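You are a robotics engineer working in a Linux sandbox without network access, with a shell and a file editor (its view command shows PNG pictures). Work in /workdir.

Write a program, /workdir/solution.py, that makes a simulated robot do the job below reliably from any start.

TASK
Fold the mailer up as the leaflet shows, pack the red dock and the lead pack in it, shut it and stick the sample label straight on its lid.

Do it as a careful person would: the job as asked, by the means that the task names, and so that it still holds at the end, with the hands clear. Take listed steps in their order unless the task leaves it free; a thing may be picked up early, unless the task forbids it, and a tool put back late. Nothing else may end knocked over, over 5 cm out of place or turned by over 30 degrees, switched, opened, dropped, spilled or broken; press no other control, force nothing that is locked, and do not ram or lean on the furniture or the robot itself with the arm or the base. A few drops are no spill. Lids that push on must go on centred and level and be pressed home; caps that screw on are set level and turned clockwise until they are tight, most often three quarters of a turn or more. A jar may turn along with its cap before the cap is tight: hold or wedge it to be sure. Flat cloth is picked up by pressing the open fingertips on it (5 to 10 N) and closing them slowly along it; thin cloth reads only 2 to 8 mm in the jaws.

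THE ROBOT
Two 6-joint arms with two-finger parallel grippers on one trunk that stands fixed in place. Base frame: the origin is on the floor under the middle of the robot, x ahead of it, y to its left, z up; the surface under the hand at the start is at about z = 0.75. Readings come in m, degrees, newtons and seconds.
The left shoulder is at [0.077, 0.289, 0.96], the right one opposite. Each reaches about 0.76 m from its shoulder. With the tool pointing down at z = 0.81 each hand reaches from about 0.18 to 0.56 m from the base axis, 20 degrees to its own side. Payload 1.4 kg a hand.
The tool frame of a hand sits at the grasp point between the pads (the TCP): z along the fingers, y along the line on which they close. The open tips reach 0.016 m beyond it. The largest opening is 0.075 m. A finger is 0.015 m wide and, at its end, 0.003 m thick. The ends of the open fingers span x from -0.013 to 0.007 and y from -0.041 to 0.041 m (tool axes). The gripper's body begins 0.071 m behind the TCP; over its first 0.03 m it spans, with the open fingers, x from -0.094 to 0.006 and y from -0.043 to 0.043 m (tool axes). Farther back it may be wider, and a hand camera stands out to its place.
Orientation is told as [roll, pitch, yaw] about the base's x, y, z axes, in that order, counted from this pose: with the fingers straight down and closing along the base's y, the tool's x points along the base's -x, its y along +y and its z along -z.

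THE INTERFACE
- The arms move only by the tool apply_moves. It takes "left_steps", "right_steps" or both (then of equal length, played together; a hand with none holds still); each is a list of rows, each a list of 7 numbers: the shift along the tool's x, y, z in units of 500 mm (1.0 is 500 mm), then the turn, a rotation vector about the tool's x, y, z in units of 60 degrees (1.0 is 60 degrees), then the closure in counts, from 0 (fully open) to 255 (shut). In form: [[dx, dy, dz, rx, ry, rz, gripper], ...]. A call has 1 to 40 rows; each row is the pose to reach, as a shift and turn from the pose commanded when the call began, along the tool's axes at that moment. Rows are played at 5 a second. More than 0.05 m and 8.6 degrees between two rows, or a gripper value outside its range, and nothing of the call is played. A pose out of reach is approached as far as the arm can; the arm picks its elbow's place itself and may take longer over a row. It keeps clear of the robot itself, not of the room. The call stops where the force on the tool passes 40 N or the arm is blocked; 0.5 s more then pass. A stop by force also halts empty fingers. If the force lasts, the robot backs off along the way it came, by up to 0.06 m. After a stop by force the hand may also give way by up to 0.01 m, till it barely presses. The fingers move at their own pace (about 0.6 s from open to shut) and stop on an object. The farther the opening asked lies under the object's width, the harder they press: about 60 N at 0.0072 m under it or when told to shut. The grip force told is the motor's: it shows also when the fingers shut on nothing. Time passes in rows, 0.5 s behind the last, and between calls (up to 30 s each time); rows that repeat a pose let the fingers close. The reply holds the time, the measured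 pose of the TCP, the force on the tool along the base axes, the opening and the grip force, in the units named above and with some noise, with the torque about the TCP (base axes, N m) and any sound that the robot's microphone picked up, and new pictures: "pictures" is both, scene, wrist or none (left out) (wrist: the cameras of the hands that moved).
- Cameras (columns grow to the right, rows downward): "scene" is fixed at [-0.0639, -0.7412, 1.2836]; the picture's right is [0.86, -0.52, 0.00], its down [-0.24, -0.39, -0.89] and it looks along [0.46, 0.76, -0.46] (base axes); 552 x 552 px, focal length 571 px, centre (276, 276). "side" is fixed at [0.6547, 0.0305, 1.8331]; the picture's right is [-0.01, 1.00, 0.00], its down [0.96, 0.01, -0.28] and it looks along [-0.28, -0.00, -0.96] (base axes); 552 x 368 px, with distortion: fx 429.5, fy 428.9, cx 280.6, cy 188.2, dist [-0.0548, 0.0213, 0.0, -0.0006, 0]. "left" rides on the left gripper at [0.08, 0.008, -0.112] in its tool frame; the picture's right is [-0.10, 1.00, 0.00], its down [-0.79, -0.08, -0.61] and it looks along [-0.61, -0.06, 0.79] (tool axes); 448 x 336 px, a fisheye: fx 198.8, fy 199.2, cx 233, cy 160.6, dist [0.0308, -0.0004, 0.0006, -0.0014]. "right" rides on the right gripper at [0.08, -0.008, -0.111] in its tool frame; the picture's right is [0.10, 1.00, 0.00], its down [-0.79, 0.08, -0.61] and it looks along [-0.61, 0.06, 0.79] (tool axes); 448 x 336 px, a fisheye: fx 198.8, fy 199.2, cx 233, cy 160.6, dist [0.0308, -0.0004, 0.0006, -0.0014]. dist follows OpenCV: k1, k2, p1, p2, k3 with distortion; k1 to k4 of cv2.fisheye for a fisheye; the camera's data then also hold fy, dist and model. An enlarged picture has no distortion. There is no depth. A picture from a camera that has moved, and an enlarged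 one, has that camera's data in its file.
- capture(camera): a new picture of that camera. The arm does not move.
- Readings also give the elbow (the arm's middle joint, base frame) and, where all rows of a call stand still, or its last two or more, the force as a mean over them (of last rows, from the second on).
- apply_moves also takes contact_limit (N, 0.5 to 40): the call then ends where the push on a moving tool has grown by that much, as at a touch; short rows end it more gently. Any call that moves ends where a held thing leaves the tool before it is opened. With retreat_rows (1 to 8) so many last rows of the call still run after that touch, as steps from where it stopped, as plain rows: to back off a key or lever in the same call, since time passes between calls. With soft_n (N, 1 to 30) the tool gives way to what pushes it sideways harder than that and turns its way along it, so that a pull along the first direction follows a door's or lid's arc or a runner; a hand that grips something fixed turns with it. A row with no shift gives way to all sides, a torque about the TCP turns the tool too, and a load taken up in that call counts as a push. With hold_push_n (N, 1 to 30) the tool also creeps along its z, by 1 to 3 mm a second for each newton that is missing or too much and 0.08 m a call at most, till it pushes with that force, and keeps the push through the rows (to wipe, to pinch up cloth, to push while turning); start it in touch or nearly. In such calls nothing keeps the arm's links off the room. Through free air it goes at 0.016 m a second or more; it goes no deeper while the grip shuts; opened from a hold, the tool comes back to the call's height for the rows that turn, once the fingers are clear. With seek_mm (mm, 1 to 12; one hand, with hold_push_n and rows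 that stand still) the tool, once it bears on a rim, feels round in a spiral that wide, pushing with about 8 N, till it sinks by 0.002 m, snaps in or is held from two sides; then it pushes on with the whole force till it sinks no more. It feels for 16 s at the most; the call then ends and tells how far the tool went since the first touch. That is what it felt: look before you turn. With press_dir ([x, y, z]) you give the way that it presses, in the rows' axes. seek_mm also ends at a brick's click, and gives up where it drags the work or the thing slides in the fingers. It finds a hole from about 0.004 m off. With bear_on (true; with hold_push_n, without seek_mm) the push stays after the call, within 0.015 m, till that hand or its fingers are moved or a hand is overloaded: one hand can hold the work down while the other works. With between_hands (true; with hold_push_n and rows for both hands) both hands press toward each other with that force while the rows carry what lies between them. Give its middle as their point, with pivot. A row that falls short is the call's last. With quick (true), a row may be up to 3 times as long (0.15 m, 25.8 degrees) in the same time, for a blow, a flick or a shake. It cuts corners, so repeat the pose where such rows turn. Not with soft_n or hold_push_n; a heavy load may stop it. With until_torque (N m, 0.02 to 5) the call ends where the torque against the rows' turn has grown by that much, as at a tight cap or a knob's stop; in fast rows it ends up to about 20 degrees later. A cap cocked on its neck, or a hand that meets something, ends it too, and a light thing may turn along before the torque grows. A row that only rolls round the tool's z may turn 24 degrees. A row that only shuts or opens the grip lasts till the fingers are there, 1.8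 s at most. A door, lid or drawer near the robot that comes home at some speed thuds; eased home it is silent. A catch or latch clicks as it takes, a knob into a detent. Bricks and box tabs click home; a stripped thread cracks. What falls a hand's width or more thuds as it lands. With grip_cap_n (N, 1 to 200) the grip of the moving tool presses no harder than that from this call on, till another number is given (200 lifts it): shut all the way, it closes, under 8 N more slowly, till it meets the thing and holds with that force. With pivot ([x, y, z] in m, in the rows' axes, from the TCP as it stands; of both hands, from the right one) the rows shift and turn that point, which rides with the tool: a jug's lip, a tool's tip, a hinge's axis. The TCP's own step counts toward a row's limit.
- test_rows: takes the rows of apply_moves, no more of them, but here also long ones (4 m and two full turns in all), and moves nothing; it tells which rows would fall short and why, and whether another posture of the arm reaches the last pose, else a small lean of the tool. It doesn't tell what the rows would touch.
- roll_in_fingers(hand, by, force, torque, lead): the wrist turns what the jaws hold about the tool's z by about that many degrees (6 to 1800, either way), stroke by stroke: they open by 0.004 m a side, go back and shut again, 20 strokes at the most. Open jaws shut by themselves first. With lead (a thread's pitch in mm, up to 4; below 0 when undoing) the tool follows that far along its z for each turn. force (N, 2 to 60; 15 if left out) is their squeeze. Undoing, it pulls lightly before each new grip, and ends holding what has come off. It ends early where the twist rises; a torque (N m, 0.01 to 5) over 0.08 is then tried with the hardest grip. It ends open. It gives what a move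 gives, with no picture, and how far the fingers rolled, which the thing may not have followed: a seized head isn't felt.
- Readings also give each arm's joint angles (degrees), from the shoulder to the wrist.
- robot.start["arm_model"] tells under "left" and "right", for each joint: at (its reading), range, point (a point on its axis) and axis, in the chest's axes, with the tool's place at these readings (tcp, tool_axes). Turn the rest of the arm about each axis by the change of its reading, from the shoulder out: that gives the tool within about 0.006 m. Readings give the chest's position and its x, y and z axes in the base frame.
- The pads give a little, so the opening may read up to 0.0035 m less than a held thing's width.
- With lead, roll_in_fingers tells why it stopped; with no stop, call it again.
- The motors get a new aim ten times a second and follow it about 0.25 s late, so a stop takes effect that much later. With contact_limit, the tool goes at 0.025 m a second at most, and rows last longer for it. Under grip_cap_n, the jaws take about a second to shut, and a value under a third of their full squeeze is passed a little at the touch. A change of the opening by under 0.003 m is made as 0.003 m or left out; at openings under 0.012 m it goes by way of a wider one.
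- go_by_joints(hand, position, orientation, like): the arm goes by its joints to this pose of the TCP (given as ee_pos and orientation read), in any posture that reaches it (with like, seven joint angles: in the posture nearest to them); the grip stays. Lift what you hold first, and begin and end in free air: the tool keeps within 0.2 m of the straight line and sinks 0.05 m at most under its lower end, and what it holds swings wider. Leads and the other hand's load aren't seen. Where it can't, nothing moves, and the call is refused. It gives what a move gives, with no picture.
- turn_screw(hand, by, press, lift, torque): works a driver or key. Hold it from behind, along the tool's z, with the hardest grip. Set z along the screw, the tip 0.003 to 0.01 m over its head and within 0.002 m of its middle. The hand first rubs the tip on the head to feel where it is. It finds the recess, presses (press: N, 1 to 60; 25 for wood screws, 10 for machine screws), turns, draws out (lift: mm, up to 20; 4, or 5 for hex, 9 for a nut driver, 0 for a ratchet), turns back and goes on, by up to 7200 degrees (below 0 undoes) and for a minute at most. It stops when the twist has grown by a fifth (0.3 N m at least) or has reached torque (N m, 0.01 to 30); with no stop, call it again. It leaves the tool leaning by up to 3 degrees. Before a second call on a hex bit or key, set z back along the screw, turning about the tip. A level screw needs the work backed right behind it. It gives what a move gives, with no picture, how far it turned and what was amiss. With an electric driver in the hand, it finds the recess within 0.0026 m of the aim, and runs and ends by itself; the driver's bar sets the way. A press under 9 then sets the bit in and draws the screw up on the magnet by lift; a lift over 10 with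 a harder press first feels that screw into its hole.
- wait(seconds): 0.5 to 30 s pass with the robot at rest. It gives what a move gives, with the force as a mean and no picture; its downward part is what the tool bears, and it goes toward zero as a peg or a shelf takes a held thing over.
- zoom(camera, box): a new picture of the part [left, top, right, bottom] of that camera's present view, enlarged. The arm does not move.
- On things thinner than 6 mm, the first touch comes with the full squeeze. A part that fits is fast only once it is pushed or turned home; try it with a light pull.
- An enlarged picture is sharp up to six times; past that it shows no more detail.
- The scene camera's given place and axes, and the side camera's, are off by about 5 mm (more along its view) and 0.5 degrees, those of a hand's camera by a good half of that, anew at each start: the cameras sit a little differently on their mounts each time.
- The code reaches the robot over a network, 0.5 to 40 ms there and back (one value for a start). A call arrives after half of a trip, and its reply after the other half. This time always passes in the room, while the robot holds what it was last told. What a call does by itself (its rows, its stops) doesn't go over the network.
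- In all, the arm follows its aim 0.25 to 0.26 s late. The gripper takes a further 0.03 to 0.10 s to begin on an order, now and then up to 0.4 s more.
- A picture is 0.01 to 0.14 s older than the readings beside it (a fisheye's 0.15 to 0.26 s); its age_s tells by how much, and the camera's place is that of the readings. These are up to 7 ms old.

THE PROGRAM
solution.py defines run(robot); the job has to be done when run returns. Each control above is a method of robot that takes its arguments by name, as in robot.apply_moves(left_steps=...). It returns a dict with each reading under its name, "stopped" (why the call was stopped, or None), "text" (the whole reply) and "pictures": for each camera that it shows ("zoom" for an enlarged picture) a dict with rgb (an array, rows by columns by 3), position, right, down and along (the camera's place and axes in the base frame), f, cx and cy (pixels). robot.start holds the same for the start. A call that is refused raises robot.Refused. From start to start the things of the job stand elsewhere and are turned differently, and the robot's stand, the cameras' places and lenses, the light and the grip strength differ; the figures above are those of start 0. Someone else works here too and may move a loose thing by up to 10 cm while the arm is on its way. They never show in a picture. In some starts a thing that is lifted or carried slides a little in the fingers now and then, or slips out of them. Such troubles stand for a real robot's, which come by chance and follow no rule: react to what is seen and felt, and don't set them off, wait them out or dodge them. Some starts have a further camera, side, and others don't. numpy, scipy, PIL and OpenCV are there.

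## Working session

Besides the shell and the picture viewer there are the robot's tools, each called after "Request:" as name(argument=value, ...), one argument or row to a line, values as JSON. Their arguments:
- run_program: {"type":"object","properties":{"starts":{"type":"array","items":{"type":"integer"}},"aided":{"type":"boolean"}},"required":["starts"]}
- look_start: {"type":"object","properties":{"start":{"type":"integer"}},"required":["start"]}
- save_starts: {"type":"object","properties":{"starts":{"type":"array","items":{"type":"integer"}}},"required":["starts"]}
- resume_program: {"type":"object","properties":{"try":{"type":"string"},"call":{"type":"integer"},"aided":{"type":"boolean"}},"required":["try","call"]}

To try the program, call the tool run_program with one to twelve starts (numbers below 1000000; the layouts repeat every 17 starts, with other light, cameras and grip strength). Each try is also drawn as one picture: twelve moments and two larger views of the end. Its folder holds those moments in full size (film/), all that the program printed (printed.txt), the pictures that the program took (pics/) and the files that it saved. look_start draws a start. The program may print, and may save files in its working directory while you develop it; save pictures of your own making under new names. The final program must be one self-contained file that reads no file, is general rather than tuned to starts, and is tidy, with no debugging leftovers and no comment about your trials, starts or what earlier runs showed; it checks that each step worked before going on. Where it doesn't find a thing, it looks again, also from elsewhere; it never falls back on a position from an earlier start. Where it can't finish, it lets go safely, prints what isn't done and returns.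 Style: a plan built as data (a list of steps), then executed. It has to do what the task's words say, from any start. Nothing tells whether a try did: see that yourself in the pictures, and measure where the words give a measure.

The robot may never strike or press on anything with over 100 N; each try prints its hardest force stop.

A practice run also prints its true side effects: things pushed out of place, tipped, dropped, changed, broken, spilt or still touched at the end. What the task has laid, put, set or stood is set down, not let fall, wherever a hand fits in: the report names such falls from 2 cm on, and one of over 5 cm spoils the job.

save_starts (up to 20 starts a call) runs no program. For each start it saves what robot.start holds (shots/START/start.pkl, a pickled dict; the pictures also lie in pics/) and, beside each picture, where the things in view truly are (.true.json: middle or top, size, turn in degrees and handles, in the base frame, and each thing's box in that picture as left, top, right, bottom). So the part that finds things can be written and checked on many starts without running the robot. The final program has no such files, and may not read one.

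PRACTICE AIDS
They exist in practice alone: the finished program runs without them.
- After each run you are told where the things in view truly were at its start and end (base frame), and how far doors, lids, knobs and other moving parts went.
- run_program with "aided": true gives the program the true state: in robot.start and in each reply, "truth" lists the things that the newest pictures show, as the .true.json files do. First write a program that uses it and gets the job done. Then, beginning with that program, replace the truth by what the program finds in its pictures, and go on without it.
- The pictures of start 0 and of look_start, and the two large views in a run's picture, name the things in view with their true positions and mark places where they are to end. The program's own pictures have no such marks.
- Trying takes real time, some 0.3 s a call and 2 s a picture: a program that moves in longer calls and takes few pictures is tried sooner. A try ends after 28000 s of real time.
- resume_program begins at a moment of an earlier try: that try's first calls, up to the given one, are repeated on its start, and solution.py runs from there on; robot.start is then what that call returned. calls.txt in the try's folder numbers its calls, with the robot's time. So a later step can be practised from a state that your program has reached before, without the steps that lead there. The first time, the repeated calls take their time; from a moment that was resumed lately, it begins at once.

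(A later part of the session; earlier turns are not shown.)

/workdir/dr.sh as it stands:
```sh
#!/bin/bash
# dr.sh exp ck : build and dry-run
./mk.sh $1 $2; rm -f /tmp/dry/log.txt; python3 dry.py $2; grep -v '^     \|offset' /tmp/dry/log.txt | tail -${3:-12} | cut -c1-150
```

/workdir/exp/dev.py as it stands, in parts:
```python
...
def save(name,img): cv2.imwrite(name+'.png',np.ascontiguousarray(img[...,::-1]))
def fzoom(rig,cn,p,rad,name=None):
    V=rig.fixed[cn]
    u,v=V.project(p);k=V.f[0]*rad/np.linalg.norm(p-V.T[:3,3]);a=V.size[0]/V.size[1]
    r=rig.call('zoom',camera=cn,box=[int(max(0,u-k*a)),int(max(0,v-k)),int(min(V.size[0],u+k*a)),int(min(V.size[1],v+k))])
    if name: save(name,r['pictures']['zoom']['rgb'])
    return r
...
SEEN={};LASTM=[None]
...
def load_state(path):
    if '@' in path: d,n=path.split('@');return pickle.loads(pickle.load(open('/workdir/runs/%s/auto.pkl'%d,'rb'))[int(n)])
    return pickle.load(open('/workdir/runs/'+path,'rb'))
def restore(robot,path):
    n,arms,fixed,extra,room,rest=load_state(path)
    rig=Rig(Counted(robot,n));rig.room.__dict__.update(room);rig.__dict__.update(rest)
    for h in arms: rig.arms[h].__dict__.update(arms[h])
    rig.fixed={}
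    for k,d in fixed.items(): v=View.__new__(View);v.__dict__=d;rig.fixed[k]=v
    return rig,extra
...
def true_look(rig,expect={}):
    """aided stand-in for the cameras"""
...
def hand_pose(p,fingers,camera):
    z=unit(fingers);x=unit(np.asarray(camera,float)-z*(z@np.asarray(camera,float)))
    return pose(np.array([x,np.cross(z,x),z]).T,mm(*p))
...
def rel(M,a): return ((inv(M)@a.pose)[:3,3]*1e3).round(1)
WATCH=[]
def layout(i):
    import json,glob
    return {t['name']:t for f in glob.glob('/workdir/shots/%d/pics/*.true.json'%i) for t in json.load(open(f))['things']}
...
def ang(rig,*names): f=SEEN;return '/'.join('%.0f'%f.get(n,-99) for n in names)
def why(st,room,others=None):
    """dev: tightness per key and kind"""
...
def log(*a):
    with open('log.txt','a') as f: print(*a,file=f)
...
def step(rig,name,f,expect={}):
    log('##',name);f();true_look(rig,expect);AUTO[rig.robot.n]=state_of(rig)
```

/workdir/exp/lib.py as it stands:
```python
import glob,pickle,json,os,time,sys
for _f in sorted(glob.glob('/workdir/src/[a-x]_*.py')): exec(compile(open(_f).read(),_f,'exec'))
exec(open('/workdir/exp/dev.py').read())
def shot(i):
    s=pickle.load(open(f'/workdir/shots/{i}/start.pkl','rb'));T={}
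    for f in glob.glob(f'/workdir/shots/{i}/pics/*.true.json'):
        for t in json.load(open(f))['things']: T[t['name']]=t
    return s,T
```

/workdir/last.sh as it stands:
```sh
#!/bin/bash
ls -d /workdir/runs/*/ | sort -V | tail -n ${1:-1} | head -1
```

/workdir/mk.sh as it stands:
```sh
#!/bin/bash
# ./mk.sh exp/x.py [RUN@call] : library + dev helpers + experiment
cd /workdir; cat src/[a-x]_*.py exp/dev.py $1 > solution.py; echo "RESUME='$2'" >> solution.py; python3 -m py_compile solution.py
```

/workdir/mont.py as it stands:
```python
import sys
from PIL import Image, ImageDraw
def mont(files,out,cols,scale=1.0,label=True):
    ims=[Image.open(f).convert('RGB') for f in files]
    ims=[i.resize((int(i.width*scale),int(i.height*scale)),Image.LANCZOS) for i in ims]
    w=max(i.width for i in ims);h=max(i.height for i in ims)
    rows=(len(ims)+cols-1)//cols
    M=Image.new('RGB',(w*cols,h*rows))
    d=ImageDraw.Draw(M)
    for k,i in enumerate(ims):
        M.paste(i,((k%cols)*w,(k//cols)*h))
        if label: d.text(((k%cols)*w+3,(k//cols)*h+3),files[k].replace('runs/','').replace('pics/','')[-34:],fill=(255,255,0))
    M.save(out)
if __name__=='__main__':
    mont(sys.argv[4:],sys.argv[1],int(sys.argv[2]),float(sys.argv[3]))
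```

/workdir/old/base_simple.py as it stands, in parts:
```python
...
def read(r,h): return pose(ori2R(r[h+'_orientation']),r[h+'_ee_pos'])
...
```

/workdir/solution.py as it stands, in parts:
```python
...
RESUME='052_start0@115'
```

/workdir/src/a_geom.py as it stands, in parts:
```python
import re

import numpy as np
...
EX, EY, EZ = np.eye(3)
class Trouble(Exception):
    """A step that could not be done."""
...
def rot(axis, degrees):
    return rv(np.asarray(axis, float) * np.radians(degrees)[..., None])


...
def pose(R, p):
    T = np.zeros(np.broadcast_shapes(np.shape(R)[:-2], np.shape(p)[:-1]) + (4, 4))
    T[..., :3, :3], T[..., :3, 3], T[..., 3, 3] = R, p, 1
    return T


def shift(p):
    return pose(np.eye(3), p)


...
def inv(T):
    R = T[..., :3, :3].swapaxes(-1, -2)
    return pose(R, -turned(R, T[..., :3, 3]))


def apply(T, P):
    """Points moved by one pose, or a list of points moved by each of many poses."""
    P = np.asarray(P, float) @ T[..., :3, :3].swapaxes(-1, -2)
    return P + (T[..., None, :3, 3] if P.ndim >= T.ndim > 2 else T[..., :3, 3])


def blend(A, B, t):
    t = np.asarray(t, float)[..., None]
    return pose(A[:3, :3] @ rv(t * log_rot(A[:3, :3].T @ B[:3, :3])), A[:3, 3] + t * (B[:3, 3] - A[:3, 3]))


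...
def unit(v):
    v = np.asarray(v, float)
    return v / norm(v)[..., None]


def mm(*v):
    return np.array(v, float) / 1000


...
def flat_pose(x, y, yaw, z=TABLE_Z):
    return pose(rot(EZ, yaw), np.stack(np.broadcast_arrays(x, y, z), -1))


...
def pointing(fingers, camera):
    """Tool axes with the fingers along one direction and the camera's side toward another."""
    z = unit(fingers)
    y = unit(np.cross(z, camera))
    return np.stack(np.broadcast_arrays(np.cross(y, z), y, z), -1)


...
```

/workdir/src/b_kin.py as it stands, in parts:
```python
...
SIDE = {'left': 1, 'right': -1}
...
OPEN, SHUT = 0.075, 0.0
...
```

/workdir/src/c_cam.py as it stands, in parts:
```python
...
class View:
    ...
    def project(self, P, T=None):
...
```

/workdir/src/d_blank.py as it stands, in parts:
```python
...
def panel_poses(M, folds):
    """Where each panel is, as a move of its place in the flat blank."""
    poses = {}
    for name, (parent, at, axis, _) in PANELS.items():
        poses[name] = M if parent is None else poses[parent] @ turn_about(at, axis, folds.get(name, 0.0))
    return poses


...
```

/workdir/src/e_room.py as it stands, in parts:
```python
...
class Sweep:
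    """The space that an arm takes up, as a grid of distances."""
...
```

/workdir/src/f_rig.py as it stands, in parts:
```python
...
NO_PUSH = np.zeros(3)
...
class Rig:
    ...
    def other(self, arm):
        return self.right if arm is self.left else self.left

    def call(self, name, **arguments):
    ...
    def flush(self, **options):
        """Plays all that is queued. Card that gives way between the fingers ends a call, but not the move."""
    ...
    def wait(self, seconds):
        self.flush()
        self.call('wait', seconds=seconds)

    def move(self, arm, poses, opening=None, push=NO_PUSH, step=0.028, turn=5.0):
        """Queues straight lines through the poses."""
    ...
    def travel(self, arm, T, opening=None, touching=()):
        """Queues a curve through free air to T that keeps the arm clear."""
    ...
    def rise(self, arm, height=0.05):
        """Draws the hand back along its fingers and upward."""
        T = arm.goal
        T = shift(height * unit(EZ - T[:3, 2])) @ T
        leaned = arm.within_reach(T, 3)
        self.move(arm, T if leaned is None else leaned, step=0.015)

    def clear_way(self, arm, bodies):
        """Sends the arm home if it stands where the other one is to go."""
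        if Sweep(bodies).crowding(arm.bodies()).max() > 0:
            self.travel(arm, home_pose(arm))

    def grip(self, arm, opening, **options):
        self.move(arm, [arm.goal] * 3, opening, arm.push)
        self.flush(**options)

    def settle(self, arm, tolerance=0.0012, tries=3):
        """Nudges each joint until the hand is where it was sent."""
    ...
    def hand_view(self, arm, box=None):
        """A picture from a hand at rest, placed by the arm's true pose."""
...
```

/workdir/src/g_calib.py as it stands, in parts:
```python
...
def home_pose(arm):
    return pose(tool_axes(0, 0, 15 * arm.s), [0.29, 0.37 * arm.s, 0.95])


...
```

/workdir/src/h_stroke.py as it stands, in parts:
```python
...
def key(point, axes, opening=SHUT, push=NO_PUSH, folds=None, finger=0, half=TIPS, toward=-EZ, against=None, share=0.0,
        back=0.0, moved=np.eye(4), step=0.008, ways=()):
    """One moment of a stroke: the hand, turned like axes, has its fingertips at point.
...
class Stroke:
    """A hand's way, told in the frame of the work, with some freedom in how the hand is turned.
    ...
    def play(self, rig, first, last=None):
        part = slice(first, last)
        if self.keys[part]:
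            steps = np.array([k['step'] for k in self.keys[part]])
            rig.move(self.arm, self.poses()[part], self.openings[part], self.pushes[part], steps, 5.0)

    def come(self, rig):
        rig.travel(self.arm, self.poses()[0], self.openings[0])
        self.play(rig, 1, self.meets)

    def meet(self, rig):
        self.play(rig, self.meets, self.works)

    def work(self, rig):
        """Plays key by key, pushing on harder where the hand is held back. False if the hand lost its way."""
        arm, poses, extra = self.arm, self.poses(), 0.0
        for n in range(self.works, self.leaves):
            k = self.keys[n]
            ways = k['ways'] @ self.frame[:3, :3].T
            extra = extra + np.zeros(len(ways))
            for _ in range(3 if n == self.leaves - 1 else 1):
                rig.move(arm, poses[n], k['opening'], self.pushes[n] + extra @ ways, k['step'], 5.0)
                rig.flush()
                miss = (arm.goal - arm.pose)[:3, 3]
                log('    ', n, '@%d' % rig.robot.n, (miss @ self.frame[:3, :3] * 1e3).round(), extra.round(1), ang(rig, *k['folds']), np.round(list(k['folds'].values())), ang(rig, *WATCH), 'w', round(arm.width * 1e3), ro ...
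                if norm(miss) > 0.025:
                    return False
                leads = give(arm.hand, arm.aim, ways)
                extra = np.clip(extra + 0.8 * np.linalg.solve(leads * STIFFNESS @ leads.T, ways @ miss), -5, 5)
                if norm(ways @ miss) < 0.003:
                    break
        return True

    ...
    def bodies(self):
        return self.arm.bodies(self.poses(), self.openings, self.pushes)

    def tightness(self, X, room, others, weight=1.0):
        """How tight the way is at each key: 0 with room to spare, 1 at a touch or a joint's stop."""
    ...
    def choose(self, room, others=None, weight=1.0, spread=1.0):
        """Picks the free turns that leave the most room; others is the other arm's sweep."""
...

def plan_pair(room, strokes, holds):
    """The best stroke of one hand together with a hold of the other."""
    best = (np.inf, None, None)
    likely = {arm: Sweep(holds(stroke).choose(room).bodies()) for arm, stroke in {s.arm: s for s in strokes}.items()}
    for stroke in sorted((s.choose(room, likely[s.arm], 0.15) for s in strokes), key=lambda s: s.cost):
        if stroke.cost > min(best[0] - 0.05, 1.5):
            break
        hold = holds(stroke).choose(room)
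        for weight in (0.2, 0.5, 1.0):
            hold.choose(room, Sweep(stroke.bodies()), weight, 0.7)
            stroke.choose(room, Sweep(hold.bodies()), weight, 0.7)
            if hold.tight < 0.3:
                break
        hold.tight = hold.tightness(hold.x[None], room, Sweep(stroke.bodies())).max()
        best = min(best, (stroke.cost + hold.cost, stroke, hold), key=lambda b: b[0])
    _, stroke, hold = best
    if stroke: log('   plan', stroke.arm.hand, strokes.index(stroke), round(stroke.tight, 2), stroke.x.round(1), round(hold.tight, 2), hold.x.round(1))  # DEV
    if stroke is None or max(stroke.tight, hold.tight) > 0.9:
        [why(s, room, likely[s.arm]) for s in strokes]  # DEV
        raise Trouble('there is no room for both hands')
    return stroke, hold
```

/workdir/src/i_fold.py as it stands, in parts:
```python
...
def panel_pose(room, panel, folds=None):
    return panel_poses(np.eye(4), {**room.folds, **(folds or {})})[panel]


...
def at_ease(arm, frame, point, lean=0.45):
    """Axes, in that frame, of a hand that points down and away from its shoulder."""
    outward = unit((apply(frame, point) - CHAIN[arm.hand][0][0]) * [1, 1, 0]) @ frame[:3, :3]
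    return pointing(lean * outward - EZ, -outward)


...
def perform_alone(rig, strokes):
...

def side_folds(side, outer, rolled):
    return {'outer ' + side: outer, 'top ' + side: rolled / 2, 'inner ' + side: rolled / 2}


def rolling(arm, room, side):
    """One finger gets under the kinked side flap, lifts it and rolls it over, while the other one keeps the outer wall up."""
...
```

```bash
cd /workdir && python3 - <<'E'
s=open('src/d_blank.py').read()
s=s.replace("poses[name] = M if parent is None else","poses[name] = M @ folds.get(name, np.eye(4)) if parent is None else")
open('src/d_blank.py','w').write(s)
s=open('src/h_stroke.py').read()
s=s.replace("np.round(list(k['folds'].values()))","[round(a) for a in k['folds'].values() if np.ndim(a) == 0]")
open('src/h_stroke.py','w').write(s)
s=open('src/i_fold.py').read()
s=s.replace("def side_folds(",'''def from_above(room, panel, spot, camera, lean, folds=None):
    """The part of a key that puts a standing panel between the pads, leaning in its plane."""
    T = panel_pose(room, panel, folds)
    along = unit(np.cross(EZ, T[:3, 2]))
    along *= np.sign(along @ camera)
    return dict(point=apply(T, spot), axes=pointing(along * (along @ lean) - EZ, along), half=NO_PUSH, folds=folds)


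def carry(rig, M):
    """Slides the mailer to another place by its front wall."""
    room, strokes = rig.room, []
    moves = blend(np.eye(4), inv(room.M) @ M, [0.5, 1.0])
    for arm in rig.arms.values():
        for camera in (EY, -EY):
            pads = from_above(room, 'front', mm(-96, arm.s * 28, 0.8), camera, at_ease(arm, room.M, mm(-51, 0, 0), 0.3)[:, 2])
            there = dict(pads, moved=moves[-1], folds={'floor': moves[-1]})
            parts = ([key(opening=0.024, back=back, **pads) for back in (0.06, 0.0)], [key(**pads)] * 4,
                     [key(**dict(pads, moved=D, folds={'floor': D})) for D in moves],
                     [key(opening=0.024, back=back, step=0.01, **there) for back in (0.0, 0.0, 0.06)])
            strokes.append(Stroke(arm, room.M, parts, ([15 * EX], ()), ('front',), reach=0.04))
    perform_alone(rig, strokes)
    room.M = M


def holding_ear(rig, side, force=8.0):
    """A hand takes a back ear and presses it down on the floor, which holds the mailer and keeps its back wall upright."""
    def hold(stroke):
        room, ear, spot = rig.room, 'back ear ' + side, mm(96, SIDE[side] * 106, 0.8)
        loose, down = (from_above(room, ear, spot, -EX, 0.4 * EX, folds) for folds in ({}, {'back': 92, ear: 90}))
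        down['axes'] = rot(-EY, 92 - room.folds['back']) @ down['axes']
        states = [{**k['folds'], **down['folds']} for k in stroke.keys]
        parts = ([key(opening=0.024, back=back, **loose) for back in (0.06, 0.0)], [key(**loose)] * 4 + [key(push=-force * EZ, step=0.003, **down)],
                 [key(**dict(down, push=-force * EZ, folds=folds)) for folds in states[stroke.works:stroke.leaves][::-2][:3]],
                 [key(**down)] + [key(opening=0.024, back=back, step=0.01, **down) for back in (0.0, 0.0, 0.06)])
        return Stroke(rig.arms[side], room.M, parts, ([12 * EY], ()), (ear,), reach=0.04)
    return hold


def side_folds(''')
open('src/i_fold.py','w').write(s)
E
cat > exp/q1.py <<'E'
def main(robot):
    rig,X=restore(robot,RESUME);room=rig.room;true_look(rig);WATCH[:]=['front','back']
    step(rig,'carry',lambda:carry(rig,room.M@flat_pose(0.015,-0.045,0,0)))
    stroke,hold=plan_pair(room,[rolling(rig.left,room,'left')],holding_ear(rig,'right'))
    rig.clear_way(stroke.arm,hold.bodies());hold.come(rig);hold.meet(rig);stroke.come(rig);rig.settle(stroke.arm,0.0025,2);true_look(rig);stroke.meet(rig);stroke.work(rig)
    M=room.M;a,b=rig.left,rig.right
    def show(t): log(t,rig.robot.n,rel(M,a),a.width,a.force.round(),ang(rig,'outer left','top left','inner left','front','back'))
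    rig.wait(1);show('pinch')
    def P(lean,x,z): return M@pose(pointing(np.tan(np.radians(lean))*EX-EZ,-EX),mm(x,78.6,z))
    rig.move(a,P(45,22,18),0.010,step=0.006);rig.settle(a);show('lean')
    save('a',rig.call('capture',camera='left')['pictures']['left']['rgb'])
    for z in(12,8,4,0,-5,-10,-16):
        rig.move(a,P(45,22,z),step=0.002);rig.flush();show(z)
    save('b',rig.call('capture',camera='left')['pictures']['left']['rgb']);fzoom(rig,'scene',apply(M,mm(0,78,40)),0.1,'c');fzoom(rig,'side',apply(M,mm(0,78,40)),0.1,'d')
    rig.grip(a,0);show('grip')
    rig.move(a,P(45,22,18),0.03,step=0.006);rig.flush();show('open')
E
./dr.sh exp/q1.py 053_start0@183 26
```

```text
dry ok, t=43 
## carry
   plan left 0 0.0 [0.]
   plan left 0 0.29 [-1.8 -0.9  0.9  1.5 -1.1] 0.53 [3.6]
pinch 202 [-11.5  76.2  21. ] 0.005200000000000043 [0. 0. 0.] -99/-99/-99/-99/-99
lean 203 [22.  78.8 18. ] 0.009999999999999997 [0. 0. 0.] -99/-99/-99/-99/-99
12 205 [22.  78.8 12. ] 0.009999999999999997 [0. 0. 0.] -99/-99/-99/-99/-99
8 206 [22.  78.8  8. ] 0.009999999999999997 [0. 0. 0.] -99/-99/-99/-99/-99
4 207 [22.  78.8  4. ] 0.009999999999999997 [0. 0. 0.] -99/-99/-99/-99/-99
0 208 [22.  78.8 -0. ] 0.009999999999999997 [0. 0. 0.] -99/-99/-99/-99/-99
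-5 209 [22.  78.8 -5. ] 0.009999999999999997 [0. 0. 0.] -99/-99/-99/-99/-99
-10 210 [ 22.   78.8 -10.1] 0.009999999999999997 [0. 0. 0.] -99/-99/-99/-99/-99
-16 211 [ 22.   78.9 -16.1] 0.009999999999999997 [0. 0. 0.] -99/-99/-99/-99/-99
grip 215 [ 21.7  79.  -16.4] 0.0 [0. 0. 0.] -99/-99/-99/-99/-99
open 216 [21.6 79.  17.2] 0.03 [0. 0. 0.] -99/-99/-99/-99/-99
```

Request:
resume_program(
  try="053_start0",
  call=183,
  aided=true,
)

```text
start 0: the program ran to its end; ended at 380 s after 6 calls; force stops 0; side effects: none; picture: runs/054_start0/film.png
truly, at the start (base frame, m): mailer middle [0.377, 0.041, 0.751], turned -106.0 degrees; red dock middle [0.244, -0.265, 0.778], turned -106.0 degrees; mailer inside top [0.381, 0.04, 0.752], turned -106.0 degrees; lead pack middle [0.332, -0.296, 0.764], turned -112.0 degrees; sample label middle [0.466, 0.32, 0.825], turned -70.0 degrees; mailer right inner wall middle [0.327, -0.133, 0.751], turned to -0.0 degrees (shut 90.0, open 0.0); mailer right wall top middle [0.336, -0.1, 0.751], turned to -0.0 degrees (shut 90.0, open 0.0); mailer right outer wall middle [0.346, -0.067, 0.751], turned to -0.0 degrees (shut 90.0, open 0.0); mailer right front ear middle [0.271, -0.033, 0.751], turned to -0.0 degrees (shut 90.0, open 0.0); mailer left front ear middle [0.326, 0.161, 0.751], turned to -0.0 degrees (shut 90.0, open 0.0); mailer front wall middle [0.297, 0.064, 0.751], turned to 0.0 degrees (shut 90.0, open 0.0); mailer right back ear middle [0.427, -0.078, 0.751], turned to 0.0 degrees (shut 90.0, open 0.0); mailer left outer wall middle [0.407, 0.15, 0.751], turned to -0.0 degrees (shut 90.0, open 0.0); sample tray middle [0.286, -0.28, 0.756], turned -109.0 degrees; mailer left wall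 top middle [0.417, 0.183, 0.751], turned to -0.0 degrees (shut 90.0, open 0.0); mailer left inner wall middle [0.426, 0.215, 0.751], turned to -0.0 degrees (shut 90.0, open 0.0)
truly, at the end (base frame, m): mailer middle [0.376, -0.001, 0.751], turned -106.0 degrees; red dock middle [0.244, -0.265, 0.778], turned -106.0 degrees; mailer inside top [0.38, -0.002, 0.752], turned -106.0 degrees; lead pack middle [0.332, -0.296, 0.764], turned -112.0 degrees; sample label middle [0.466, 0.32, 0.825], turned -70.0 degrees; mailer front wall middle [0.326, 0.013, 0.783], turned to 87.7 degrees (shut 90.0, open 0.0); mailer left front ear middle [0.369, 0.084, 0.782], turned to 84.9 degrees (shut 90.0, open 0.0); mailer left back ear middle [0.434, 0.067, 0.786], turned to 81.4 degrees (shut 90.0, open 0.0); mailer back wall middle [0.433, -0.017, 0.782], turned to 74.5 degrees (shut 90.0, open 0.0); mailer right front ear middle [0.325, -0.071, 0.782], turned to 84.5 degrees (shut 90.0, open 0.0); mailer left outer wall middle [0.406, 0.108, 0.751], turned to 0.5 degrees (shut 90.0, open 0.0); mailer right back ear middle [0.391, -0.088, 0.786], turned to 86.8 degrees (shut 90.0, open 0.0); mailer left lid wing middle [0.503, 0.056, 0.849], turned to 44.4 degrees (shut 90.0, open 0.0); mailer left wall top middle [0.415, 0.141, 0.752], turned to 1.2 degrees (shut 90.0, open 0.0); mailer lid middle [0.485, -0.032, 0.833], turned to -50.3 degrees (shut 90.0, open 0.0); mailer left inner wall middle [0.424, 0.171, 0.763], turned to 20.3 degrees (shut 90.0, open 0.0)
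truly, parts that move: mailer right inner wall turns from 90 (shut) to 0 (open) degrees: -0 at the start, -0 to -0 on the way, -0 at the end; mailer right wall top turns from 90 (shut) to 0 (open) degrees: -0 at the start, -0 to -0 on the way, 0 at the end; mailer right outer wall turns from 90 (shut) to 0 (open) degrees: -0 at the start, -0 to -0 on the way, 0 at the end; mailer right front ear turns from 90 (shut) to 0 (open) degrees: -0 at the start, -6.9 to 142.8 on the way, 84.5 at the end; mailer left front ear turns from 90 (shut) to 0 (open) degrees: -0 at the start, -0 to 86.8 on the way, 84.9 at the end; mailer front wall turns from 90 (shut) to 0 (open) degrees: 0 at the start, 0 to 92.1 on the way, 87.7 at the end; mailer right back ear turns from 90 (shut) to 0 (open) degrees: 0 at the start, -0.8 to 147.1 on the way, 86.8 at the end; mailer left outer wall turns from 90 (shut) to 0 (open) degrees: -0 at the start, -0 to 6 on the way, 0.5 at the end
```

```bash
cd /workdir && cat $(./last.sh)/log.txt | cut -c1-140; d=$(./last.sh); python3 mont.py v/a.png 4 0.9 $d/[abcd].png
```

```text
== @184 t367 back=75 BEL=81 BER=87 front=88 FEL=85 FER=84 IL=20 lid=-50 WL=44 M [370.  58.] -13.0
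## carry
   plan left 0 0.0 [0.]
     6 @187 [ 1. -3. -1.] [] -99 [] 90/74 w 2 0
     7 @188 [ 1. -4. -0.] [] -99 [] 91/74 w 2 0
== @189 t380 back=74 BEL=81 BER=87 front=88 FEL=85 FER=84 IL=20 lid=-50 WL=44 M [369.  14.] -13.0
   plan left 0 1.11 [ 1.5 -0.2  0.9  1.2  1. ] 1.5 [-1.8]
why left [ 1.5 -0.2  0.9  1.2  1. ]
  key 1 room 1.1 ball13@[ 17. 270.  79.] strain 0.0  other 0.0
  key 2 room 1.1 ball52@[ -4. 296.  94.] strain 0.0  other 0.0
  key 3 room 0.4 ball52@[ -4. 266.  94.] strain 0.0  other 0.0
  key 10 room 0.0  strain 0.0  other 0.6
  key 11 room 0.0  strain 0.0  other 0.8
  key 12 room 0.0  strain 0.0  other 0.5
Traceback (most recent call last):
  File "solution.py", line 1395, in run
    try: main(robot)
  File "solution.py", line 1403, in main
    stroke,hold=plan_pair(room,[rolling(rig.left,room,'left')],holding_ear(rig,'right'))
  File "solution.py", line 995, in plan_pair
    raise Trouble('there is no room for both hands')
<run_path>.Trouble: there is no room for both hands

Traceback (most recent call last):
  File "/workdir/mont.py", line 15, in <module>
    mont(sys.argv[4:],sys.argv[1],int(sys.argv[2]),float(sys.argv[3]))
    ~~~~^^^^^^^^^^^^^^^^^^^^^^^^^^^^^^^^^^^^^^^^^^^^^^^^^^^^^^^^^^^^^^
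  File "/workdir/mont.py", line 4, in mont
    ims=[Image.open(f).convert('RGB') for f in files]
         ~~~~~~~~~~^^^
    fp = builtins.open(filename, "rb")
FileNotFoundError: [Errno 2] No such file or directory: '/workdir/runs/054_start0//[abcd].png'
```

```bash
cd /workdir && python3 - <<'E'
s=open('src/h_stroke.py').read()
a=s.index('def plan_pair')
s=s[:a]+'''def plan_pair(room, strokes, holds):
    """The best stroke of one hand together with a hold of the other."""
    pairs = []
    for attempt in range(4):
        likely = {arm: Sweep(holds(stroke).choose(room).bodies()) for arm, stroke in {s.arm: s for s in strokes}.items()}
        for stroke in sorted((copy.copy(s).choose(room, likely[s.arm], 0.2) for s in strokes), key=lambda s: s.cost):
            if pairs and stroke.cost > pairs[0][0] - 0.05:
                break
            hold = holds(stroke)
            for weight in (0.3, 1.0):
                hold.choose(room, Sweep(stroke.bodies()), weight, 0.8)
                stroke.choose(room, Sweep(hold.bodies()), weight, 0.7)
                if hold.tight < 0.3:
                    break
            hold.tight = hold.tightness(hold.x[None], room, Sweep(stroke.bodies())).max()
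            pairs = sorted(pairs + [(stroke.cost + hold.cost, stroke, hold)], key=lambda pair: pair[0])
        _, stroke, hold = pairs[0]
        if max(stroke.tight, hold.tight) < 0.5 + 0.1 * attempt:
            break
    log('   plan', stroke.arm.hand, attempt, [s.keys is stroke.keys for s in strokes].index(True), round(stroke.tight, 2), stroke.x.round(1), round(hold.tight, 2), hold.x.round(1))  # DEV
    if max(stroke.tight, hold.tight) > 0.9:
        why(stroke, room, Sweep(hold.bodies())), why(hold, room, Sweep(stroke.bodies()))  # DEV
        raise Trouble('there is no room for both hands')
    return stroke, hold

'''
open('src/h_stroke.py','w').write(s)
s=open('src/a_geom.py').read().replace('import re\n','import copy\nimport re\n',1)
open('src/a_geom.py','w').write(s)
s=open('exp/q1.py').read().replace("flat_pose(0.015,-0.045,0,0)","flat_pose(0.03,-0.02,0,0)")
open('exp/q1.py','w').write(s)
E
./dr.sh exp/q1.py 054_start0@189 26 | head -20; python3 - <<'E'
exec(open('/workdir/exp/lib.py').read())
n,arms,fixed,extra,room,rest=load_state('054_start0@189')
T=layout(0)
for k in('sample tray','sample label'):
    t=T[k];B=inv(room['M'])@rest['tworld']@flat_pose(*t['centre'][:2],t['yaw']);print(k,(apply(B,np.array([[1,1,0],[1,-1,0],[-1,-1,0],[-1,1,0]])*np.array(t['size'])/2)*1e3).round()[:,:2].tolist(),t['foot_top_z'])
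E
```

```text
dry ok, t=40 
## carry
   plan left 0 0.0 [0.]
   plan left 2 0 0.64 [ 2.3  0.7  1.  -0.7  1.4] 0.38 [-3.]
pinch 208 [-1.  76.5 20.5] 0.005200000000000043 [0. 0. 0.] -99/-99/-99/-99/-99
lean 209 [22.1 79.7 17.5] 0.009999999999999997 [0. 0. 0.] -99/-99/-99/-99/-99
12 211 [22.3 79.6 12. ] 0.009999999999999997 [0. 0. 0.] -99/-99/-99/-99/-99
8 212 [22.3 79.6  8. ] 0.009999999999999997 [0. 0. 0.] -99/-99/-99/-99/-99
4 213 [22.3 79.6  4. ] 0.009999999999999997 [0. 0. 0.] -99/-99/-99/-99/-99
0 214 [22.3 79.6 -0. ] 0.009999999999999997 [0. 0. 0.] -99/-99/-99/-99/-99
-5 215 [22.3 79.6 -5. ] 0.009999999999999997 [0. 0. 0.] -99/-99/-99/-99/-99
-10 216 [ 22.3  79.6 -10. ] 0.009999999999999997 [0. 0. 0.] -99/-99/-99/-99/-99
-16 217 [ 22.2  79.6 -16.1] 0.009999999999999997 [0. 0. 0.] -99/-99/-99/-99/-99
grip 221 [ 22.   79.7 -16.4] 0.0 [0. 0. 0.] -99/-99/-99/-99/-99
open 222 [21.9 79.8 17.2] 0.03 [0. 0. 0.] -99/-99/-99/-99/-99
sample tray [[88.0, -353.0], [-112.0, -342.0], [-106.0, -232.0], [94.0, -243.0]] [0.75, 0.762]
sample label [[51.0, 333.0], [-14.0, 286.0], [-49.0, 335.0], [16.0, 382.0]] [0.824, 0.826]
```

Request:
resume_program(
  try="054_start0",
  call=189,
  aided=true,
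)

```text
start 0: the program ran to its end; ended at 434 s after 38 calls; force stops 0; side effects: sample box right back ear is still touched; sample box left front ear is still touched; picture: runs/055_start0/film.png
truly, at the start (base frame, m): mailer middle [0.377, 0.041, 0.751], turned -106.0 degrees; red dock middle [0.244, -0.265, 0.778], turned -106.0 degrees; mailer inside top [0.381, 0.04, 0.752], turned -106.0 degrees; lead pack middle [0.332, -0.296, 0.764], turned -112.0 degrees; sample label middle [0.466, 0.32, 0.825], turned -70.0 degrees; mailer right inner wall middle [0.327, -0.133, 0.751], turned to -0.0 degrees (shut 90.0, open 0.0); mailer right wall top middle [0.336, -0.1, 0.751], turned to -0.0 degrees (shut 90.0, open 0.0); mailer right outer wall middle [0.346, -0.067, 0.751], turned to -0.0 degrees (shut 90.0, open 0.0); mailer right front ear middle [0.271, -0.033, 0.751], turned to -0.0 degrees (shut 90.0, open 0.0); mailer left front ear middle [0.326, 0.161, 0.751], turned to -0.0 degrees (shut 90.0, open 0.0); mailer front wall middle [0.297, 0.064, 0.751], turned to 0.0 degrees (shut 90.0, open 0.0); mailer right back ear middle [0.427, -0.078, 0.751], turned to 0.0 degrees (shut 90.0, open 0.0); mailer left outer wall middle [0.407, 0.15, 0.751], turned to -0.0 degrees (shut 90.0, open 0.0); sample tray middle [0.286, -0.28, 0.756], turned -109.0 degrees; mailer left wall top middle [0.417, 0.183, 0.751], turned to -0.0 degrees (shut 90.0, open 0.0); mailer left inner wall middle [0.426, 0.215, 0.751], turned to -0.0 degrees (shut 90.0, open 0.0)
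truly, at the end (base frame, m): mailer middle [0.4, -0.024, 0.751], turned -105.0 degrees; red dock middle [0.244, -0.265, 0.778], turned -106.0 degrees; mailer inside top [0.404, -0.025, 0.752], turned -105.0 degrees; lead pack middle [0.332, -0.296, 0.764], turned -112.0 degrees; sample label middle [0.466, 0.32, 0.825], turned -70.0 degrees; mailer left back ear middle [0.448, 0.045, 0.78], turned to 87.1 degrees (shut 90.0, open 0.0); mailer right back ear middle [0.406, -0.107, 0.78], turned to 90.9 degrees (shut 90.0, open 0.0); mailer right front ear middle [0.349, -0.094, 0.783], turned to 84.4 degrees (shut 90.0, open 0.0); mailer left front ear middle [0.392, 0.064, 0.783], turned to 77.4 degrees (shut 90.0, open 0.0); mailer left outer wall middle [0.43, 0.085, 0.752], turned to 0.8 degrees (shut 90.0, open 0.0); mailer right outer wall middle [0.37, -0.133, 0.751], turned to 0.7 degrees (shut 90.0, open 0.0); mailer left wall top middle [0.439, 0.118, 0.752], turned to -0.0 degrees (shut 90.0, open 0.0); mailer right wall top middle [0.361, -0.166, 0.752], turned to 0.0 degrees (shut 90.0, open 0.0); mailer back wall middle [0.448, -0.037, 0.783], turned to 92.2 degrees (shut 90.0, open 0.0); mailer right lid wing middle [0.458, -0.14, 0.848], turned to 0.2 degrees (shut 90.0, open 0.0); mailer front wall middle [0.349, -0.01, 0.783], turned to 85.6 degrees (shut 90.0, open 0.0)
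truly, parts that move: mailer right inner wall turns from 90 (shut) to 0 (open) degrees: -0 at the start, -0 to -0 on the way, 0 at the end; mailer right wall top turns from 90 (shut) to 0 (open) degrees: -0 at the start, -0 to -0 on the way, 0 at the end; mailer right outer wall turns from 90 (shut) to 0 (open) degrees: -0 at the start, -0 to 1.5 on the way, 0.7 at the end; mailer right front ear turns from 90 (shut) to 0 (open) degrees: -0 at the start, -0 to 84.5 on the way, 84.4 at the end; mailer left front ear turns from 90 (shut) to 0 (open) degrees: -0 at the start, -0 to 90.3 on the way, 77.4 at the end; mailer front wall turns from 90 (shut) to 0 (open) degrees: 0 at the start, 0 to 92.1 on the way, 85.6 at the end; mailer right back ear turns from 90 (shut) to 0 (open) degrees: 0 at the start, 0 to 91.2 on the way, 90.9 at the end; mailer left outer wall turns from 90 (shut) to 0 (open) degrees: -0 at the start, -0.2 to 0.9 on the way, 0.8 at the end
```

```bash
cd /workdir && cat $(./last.sh)/log.txt | cut -c1-140; d=$(./last.sh); python3 mont.py v/a.png 4 0.9 $d/[abcd].png 2>/dev/null
```

```text
== @190 t380 back=74 BEL=81 BER=87 front=88 FEL=85 FER=84 IL=20 lid=-50 WL=44 M [369.  14.] -13.0
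## carry
   plan left 0 0.0 [0.]
     6 @194 [ 1. -1.  1.] [] -99 [] 90/73 w 2 0
     7 @195 [-0. -2.  1.] [] -99 [] 89/73 w 2 0
== @196 t390 back=73 BEL=81 BER=87 front=88 FEL=85 FER=84 IL=20 lid=-50 WL=44 M [390.  -9.] -13.0
   plan left 2 0 0.7 [ 2.4  1.4  1.  -0.8  1.4] 0.48 [-2.7]
== @197 t402 back=92 BEL=81 BER=91 front=88 FEL=85 FER=84 IL=20 lid=-50 WL=44 M [392. -10.] -12.3
     4 @198 [5. 3. 3.] [0. 0.] 0/14/56 [4, 31, 31] 88/92 w 0 0
     5 @199 [2. 3. 2.] [-0.8  1.1] 0/-1/34 [24, 31, 31] 88/92 w 0 0
     6 @200 [ 1. -1.  3.] [-1.4  1.9] 0/-1/34 [48, 31, 31] 88/92 w 0 0
     7 @201 [ 0. -4.  1.] [-1.6  2.8] 0/-1/34 [68, 33, 33] 88/92 w 46 47
     8 @202 [ 1. -5. -2.] [-1.   2.9] 0/-1/34 [77, 39, 39] 88/92 w 52 52
     9 @203 [ 3. -2. -2.] [-0.2  2.1] 0/-1/34 [78, 50, 50] 88/92 w 52 51
     10 @204 [ 2.  1. -1.] [0.1 1.6] 0/-1/34 [79, 61, 61] 88/92 w 46 45
     11 @205 [4. 3. 0.] [0.1 1.2] 0/-1/34 [81, 71, 71] 88/92 w 38 38
     12 @206 [ 1.  1. -2.] [-0.4  1.5] -0/-0/34 [85, 80, 80] 88/92 w 25 25
     13 @207 [-1. -5.  2.] [-0.4  0.9] -0/-0/34 [90, 90, 90] 88/92 w 5 5
     13 @208 [-1. -5.  2.] [0.2 1.2] -0/-0/34 [90, 90, 90] 88/92 w 5 5
     13 @209 [-2. -4.  2.] [0.7 1.5] -0/-0/34 [90, 90, 90] 88/92 w 5 5
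pinch 210 [-0.4 82.  18.6] 0.005 [2. 0. 0.] -0/-0/34/88/92
lean 214 [23.  82.2 18.8] 0.0088 [-0.  5. -2.] -0/-0/34/87/92
12 216 [22.3 82.4 15.8] 0.0088 [-1.  2.  1.] -0/-0/34/87/92
8 217 [23.7 81.7 13. ] 0.0088 [-1.  2.  4.] 0/-0/34/87/92
4 218 [26.8 81.1 13.1] 0.0088 [-0.  2.  6.] 0/-0/34/89/92
0 219 [30.7 80.7 13.1] 0.0088 [-2.  4.  9.] 0/-0/34/92/92
-5 220 [30.9 80.6 12.7] 0.009 [-4.  4. 12.] 0/-0/34/92/92
-10 221 [31.5 80.6 12.1] 0.009 [-6.  6. 17.] 0/-0/34/92/92
-16 222 [33.8 80.2 12.3] 0.009 [-9.  8. 21.] 0/-0/34/92/92
grip 226 [35.4 78.4 13.1] 0.0011 [-7.  7. 20.] 0/-0/34/92/92
open 227 [20.6 78.1 13.5] 0.0298 [ 1. -0. -3.] 1/-0/34/86/92
```

```bash
cd /workdir && python3 - <<'E'
s=open('exp/q1.py').read()
s=s.replace("    step(rig,'carry',lambda:carry(rig,room.M@flat_pose(0.03,-0.02,0,0)))\n","")
s=s.replace("hold.meet(rig);stroke.come","hold.play(rig,hold.meets,hold.works-1);stroke.come")
s=s.replace("stroke.meet(rig);stroke.work(rig)","stroke.meet(rig);L=stroke.leaves;stroke.leaves=9;stroke.work(rig);hold.play(rig,hold.works-1,hold.works);stroke.works,stroke.leaves=9,L;stroke.work(rig)")
open('exp/q1.py','w').write(s)
E
./dr.sh exp/q1.py 055_start0@196 26 | head -3
```

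```text
dry ok, t=33 
   plan left 3 0 0.69 [ 2.3  0.6  1.3 -1.3  1.5] 0.49 [-2.8]
pinch 210 [-0.7 76.1 20.5] 0.005200000000000043 [0. 0. 0.] -99/-99/-99/-99/-99
```

Request:
resume_program(
  try="055_start0",
  call=196,
  aided=true,
)

```text
start 0: the program ran to its end; ended at 438 s after 32 calls; force stops 0; side effects: sample box right back ear is still touched; sample box left inner is still touched; sample box left roll is still touched; picture: runs/056_start0/film.png
truly, at the start (base frame, m): mailer middle [0.377, 0.041, 0.751], turned -106.0 degrees; red dock middle [0.244, -0.265, 0.778], turned -106.0 degrees; mailer inside top [0.381, 0.04, 0.752], turned -106.0 degrees; lead pack middle [0.332, -0.296, 0.764], turned -112.0 degrees; sample label middle [0.466, 0.32, 0.825], turned -70.0 degrees; mailer right inner wall middle [0.327, -0.133, 0.751], turned to -0.0 degrees (shut 90.0, open 0.0); mailer right wall top middle [0.336, -0.1, 0.751], turned to -0.0 degrees (shut 90.0, open 0.0); mailer right outer wall middle [0.346, -0.067, 0.751], turned to -0.0 degrees (shut 90.0, open 0.0); mailer right front ear middle [0.271, -0.033, 0.751], turned to -0.0 degrees (shut 90.0, open 0.0); mailer left front ear middle [0.326, 0.161, 0.751], turned to -0.0 degrees (shut 90.0, open 0.0); mailer front wall middle [0.297, 0.064, 0.751], turned to 0.0 degrees (shut 90.0, open 0.0); mailer right back ear middle [0.427, -0.078, 0.751], turned to 0.0 degrees (shut 90.0, open 0.0); mailer left outer wall middle [0.407, 0.15, 0.751], turned to -0.0 degrees (shut 90.0, open 0.0); sample tray middle [0.286, -0.28, 0.756], turned -109.0 degrees; mailer left wall top middle [0.417, 0.183, 0.751], turned to -0.0 degrees (shut 90.0, open 0.0);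 mailer left inner wall middle [0.426, 0.215, 0.751], turned to -0.0 degrees (shut 90.0, open 0.0)
truly, at the end (base frame, m): mailer middle [0.397, -0.033, 0.751], turned -103.0 degrees; red dock middle [0.244, -0.267, 0.778], turned -108.0 degrees; mailer inside top [0.401, -0.034, 0.752], turned -103.0 degrees; lead pack middle [0.331, -0.299, 0.764], turned -113.0 degrees; sample label middle [0.466, 0.32, 0.825], turned -70.0 degrees; mailer left outer wall middle [0.416, 0.046, 0.783], turned to 89.6 degrees (shut 90.0, open 0.0); mailer left inner wall middle [0.414, 0.039, 0.785], turned to 102.9 degrees (shut 90.0, open 0.0); mailer right back ear middle [0.406, -0.114, 0.781], turned to 94.2 degrees (shut 90.0, open 0.0); mailer right front ear middle [0.349, -0.104, 0.782], turned to 84.4 degrees (shut 90.0, open 0.0); mailer left wall top middle [0.415, 0.044, 0.816], turned to 71.5 degrees (shut 90.0, open 0.0); mailer left front ear middle [0.386, 0.051, 0.782], turned to 89.4 degrees (shut 90.0, open 0.0); mailer right outer wall middle [0.371, -0.143, 0.751], turned to 0.7 degrees (shut 90.0, open 0.0); mailer back wall middle [0.446, -0.044, 0.783], turned to 91.4 degrees (shut 90.0, open 0.0); mailer right wall top middle [0.363, -0.176, 0.752], turned to 0.0 degrees (shut 90.0, open 0.0); mailer front wall middle [0.346, -0.021, 0.783], turned to 87.3 degrees (shut 90.0, open 0.0); mailer right lid wing middle [0.461, -0.147, 0.847], turned to 0.2 degrees (shut 90.0, open 0.0)
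truly, parts that move: mailer right inner wall turns from 90 (shut) to 0 (open) degrees: -0 at the start, -0 to -0 on the way, 0 at the end; mailer right wall top turns from 90 (shut) to 0 (open) degrees: -0 at the start, -0 to -0 on the way, 0 at the end; mailer right outer wall turns from 90 (shut) to 0 (open) degrees: -0 at the start, -0 to 1.1 on the way, 0.7 at the end; mailer right front ear turns from 90 (shut) to 0 (open) degrees: -0 at the start, -0 to 84.5 on the way, 84.4 at the end; mailer left front ear turns from 90 (shut) to 0 (open) degrees: -0 at the start, -0 to 90.7 on the way, 89.4 at the end; mailer front wall turns from 90 (shut) to 0 (open) degrees: 0 at the start, 0 to 89.5 on the way, 87.3 at the end; mailer right back ear turns from 90 (shut) to 0 (open) degrees: 0 at the start, 0 to 94.6 on the way, 94.2 at the end; mailer left outer wall turns from 90 (shut) to 0 (open) degrees: -0 at the start, -0 to 90.5 on the way, 89.6 at the end
```

```bash
cd /workdir && cat $(./last.sh)/log.txt | cut -c1-140; d=$(./last.sh); python3 mont.py v/a.png 4 0.9 $d/[abcd].png 2>/dev/null
```

```text
== @197 t390 back=73 BEL=81 BER=87 front=88 FEL=85 FER=84 IL=20 lid=-50 WL=44 M [390.  -9.] -13.0
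   plan left 3 0 0.69 [ 2.3  0.6  1.3 -1.3  1.5] 0.49 [-2.8]
== @200 t406 back=73 BEL=81 BER=89 front=88 FEL=85 FER=84 IL=20 lid=-50 WL=44 M [391. -11.] -11.6
     4 @201 [2. 1. 5.] [0. 0.] 2/12/46 [4, 31, 31] 88/73 w 0 0
     5 @202 [3. 2. 1.] [-0.7  1.6] 22/12/45 [24, 31, 31] 88/74 w 0 0
     6 @203 [ 1. -2.  2.] [-1.1  2.1] 43/12/47 [48, 31, 31] 88/74 w 0 0
     7 @204 [-0. -1. -2.] [-0.8  2.6] 68/12/47 [68, 33, 33] 88/73 w 48 47
     8 @205 [-0. -1. -5.] [-0.6  2. ] 80/12/51 [77, 39, 39] 88/73 w 50 52
     8 @206 [-1. -1. -1.] [-0.1  0.5] 79/13/58 [77, 39, 39] 88/73 w 50 52
     9 @207 [ 1. -1.  1.] [0. 0.] 81/13/87 [78, 50, 50] 88/92 w 50 51
     10 @208 [ -0.  -0. -10.] [0.1 0.3] 81/12/98 [79, 61, 61] 88/92 w 44 45
     11 @209 [ -1.   5. -17.] [ 0.6 -2.3] 82/8/112 [81, 71, 71] 88/92 w 37 38
     12 @210 [ -2.  10. -27.] [ 0.8 -5. ] 84/-1/121 [85, 80, 80] 88/92 w 28 25
pinch 211 [ 5.1 66.4 52.7] 0.0277 [-3.  3. 20.] 84/-1/122/88/92
lean 215 [27.4 74.8 20.8] 0.0095 [-2. -3. -0.] 90/49/128/87/91
12 217 [26.5 72.2 18.9] 0.0092 [-0.  0.  3.] 90/50/127/87/91
8 218 [26.7 72.2 18.5] 0.0092 [-3.  0.  7.] 90/50/127/87/91
4 219 [27.  72.2 18.4] 0.0092 [-6.  2. 11.] 90/50/126/87/91
0 220 [27.  72.1 17.9] 0.0092 [-8.  3. 15.] 90/52/124/87/91
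-5 221 [27.3 72.1 17.6] 0.0092 [-9.  3. 18.] 90/56/120/87/91
-10 222 [28.3 72.1 16.8] 0.0095 [-12.   5.  22.] 90/72/105/87/91
-16 223 [30.5 72.3 16.8] 0.0095 [-15.   8.  27.] 90/75/103/87/91
grip 227 [32.  73.2 17.1] 0.0057 [-13.   9.  28.] 90/72/108/87/91
open 228 [24.5 74.9 18.3] 0.0302 [ 2. -0. -3.] 90/72/103/87/91
```

View /workdir/v/a.png

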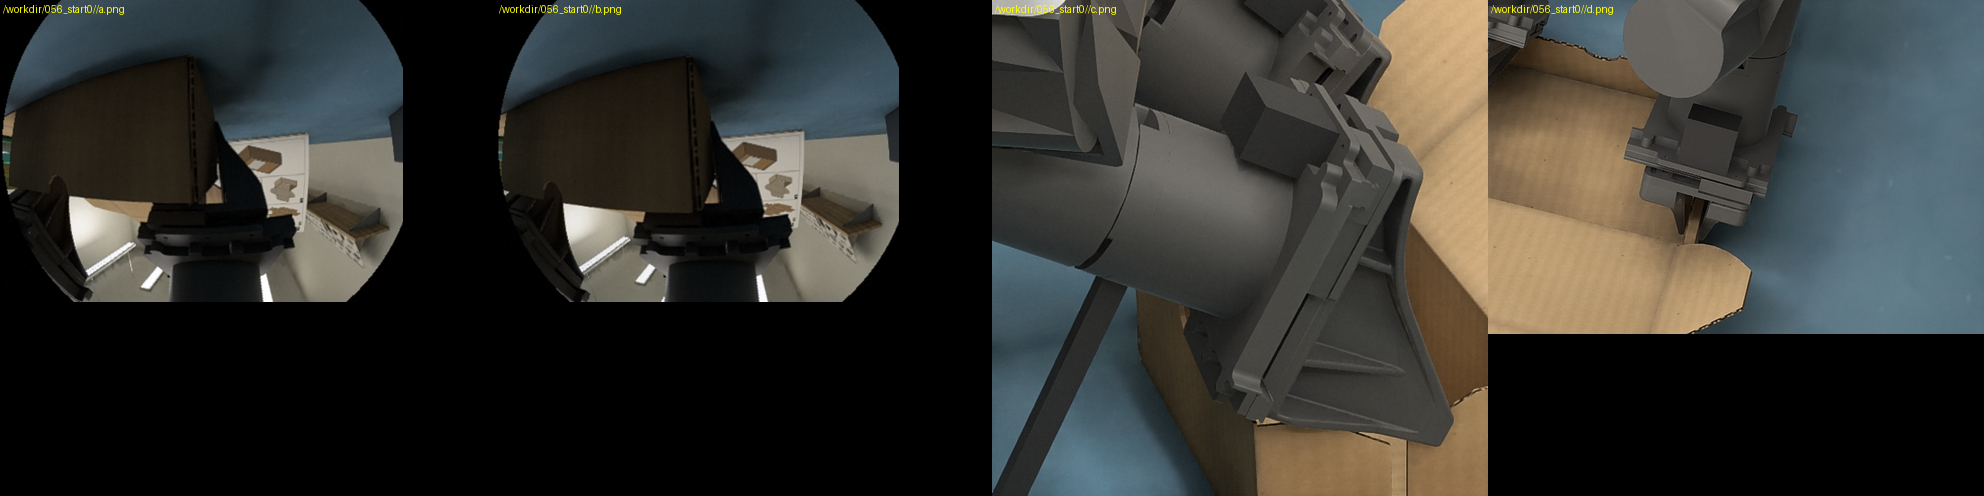

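```bash
cd /workdir && d=$(./last.sh); ls $d $d/pics; tail -5 $d/calls.txt | cut -c1-400; cat $d/printed.txt | head
```

```text
/workdir/runs/056_start0/:
a.png
auto.pkl
b.png
c.png
calls.txt
d.png
film
film.png
log.txt
pics
printed.txt
solution.py

/workdir/runs/056_start0//pics:
236_scene.json
236_scene.png
256_left.json
256_left.png
265_left.json
265_left.png
266_zoom.json
266_zoom.png
267_zoom.json
267_zoom.png
224 434.6 s capture
225 434.6 s zoom
226 434.7 s zoom
227 435.9 s apply_moves
228 437.6 s apply_moves
```

```bash
cd /workdir && cat > exp/q2.py <<'E'
def main(robot):
    rig,X=restore(robot,RESUME);room=rig.room;true_look(rig)
    M=room.M;a,b=rig.left,rig.right
    def show(t): log(t,rig.robot.n,rel(M,a),a.width,a.force.round(),[SEEN[k] for k in('outer left','top left','inner left','front','back')])
    log([k for k in rig.reply if not k.startswith(('left','right'))])
    for k in range(4):
        rig.move(a,shift(0.003*EZ)@a.goal);rig.flush();show('up')
    rig.move(a,shift(0.04*EZ)@a.goal,0.06,step=0.01);rig.flush();show('up')
    rig.move(a,shift(0.04*EZ)@a.goal,0.075,step=0.01);rig.flush();show('up')
    rig.grip(b,0.024);rig.rise(b);rig.flush();show('b');true_look(rig)
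    rig.travel(a,home_pose(a));rig.travel(b,M@hand_pose((0,20,60),(0,0.15,-1),(-1,-1,0)),OPEN);rig.move(b,b.goal)
    save('a',rig.hand_view(b).rgb)
    for c in('scene','side'): fzoom(rig,c,apply(M,mm(0,78,30)),0.07,'b' if c=='side' else 'c')
    v=rig.hand_view(b);u,w=v.project(apply(M,mm(0,76,5)));save('d',rig.hand_view(b,(u-48,w-36,u+48,w+36)).rgb)
E
./dr.sh exp/q2.py 056_start0@228 2
```

```text
dry ok, t=1 
KeyError: 'outer left'
```

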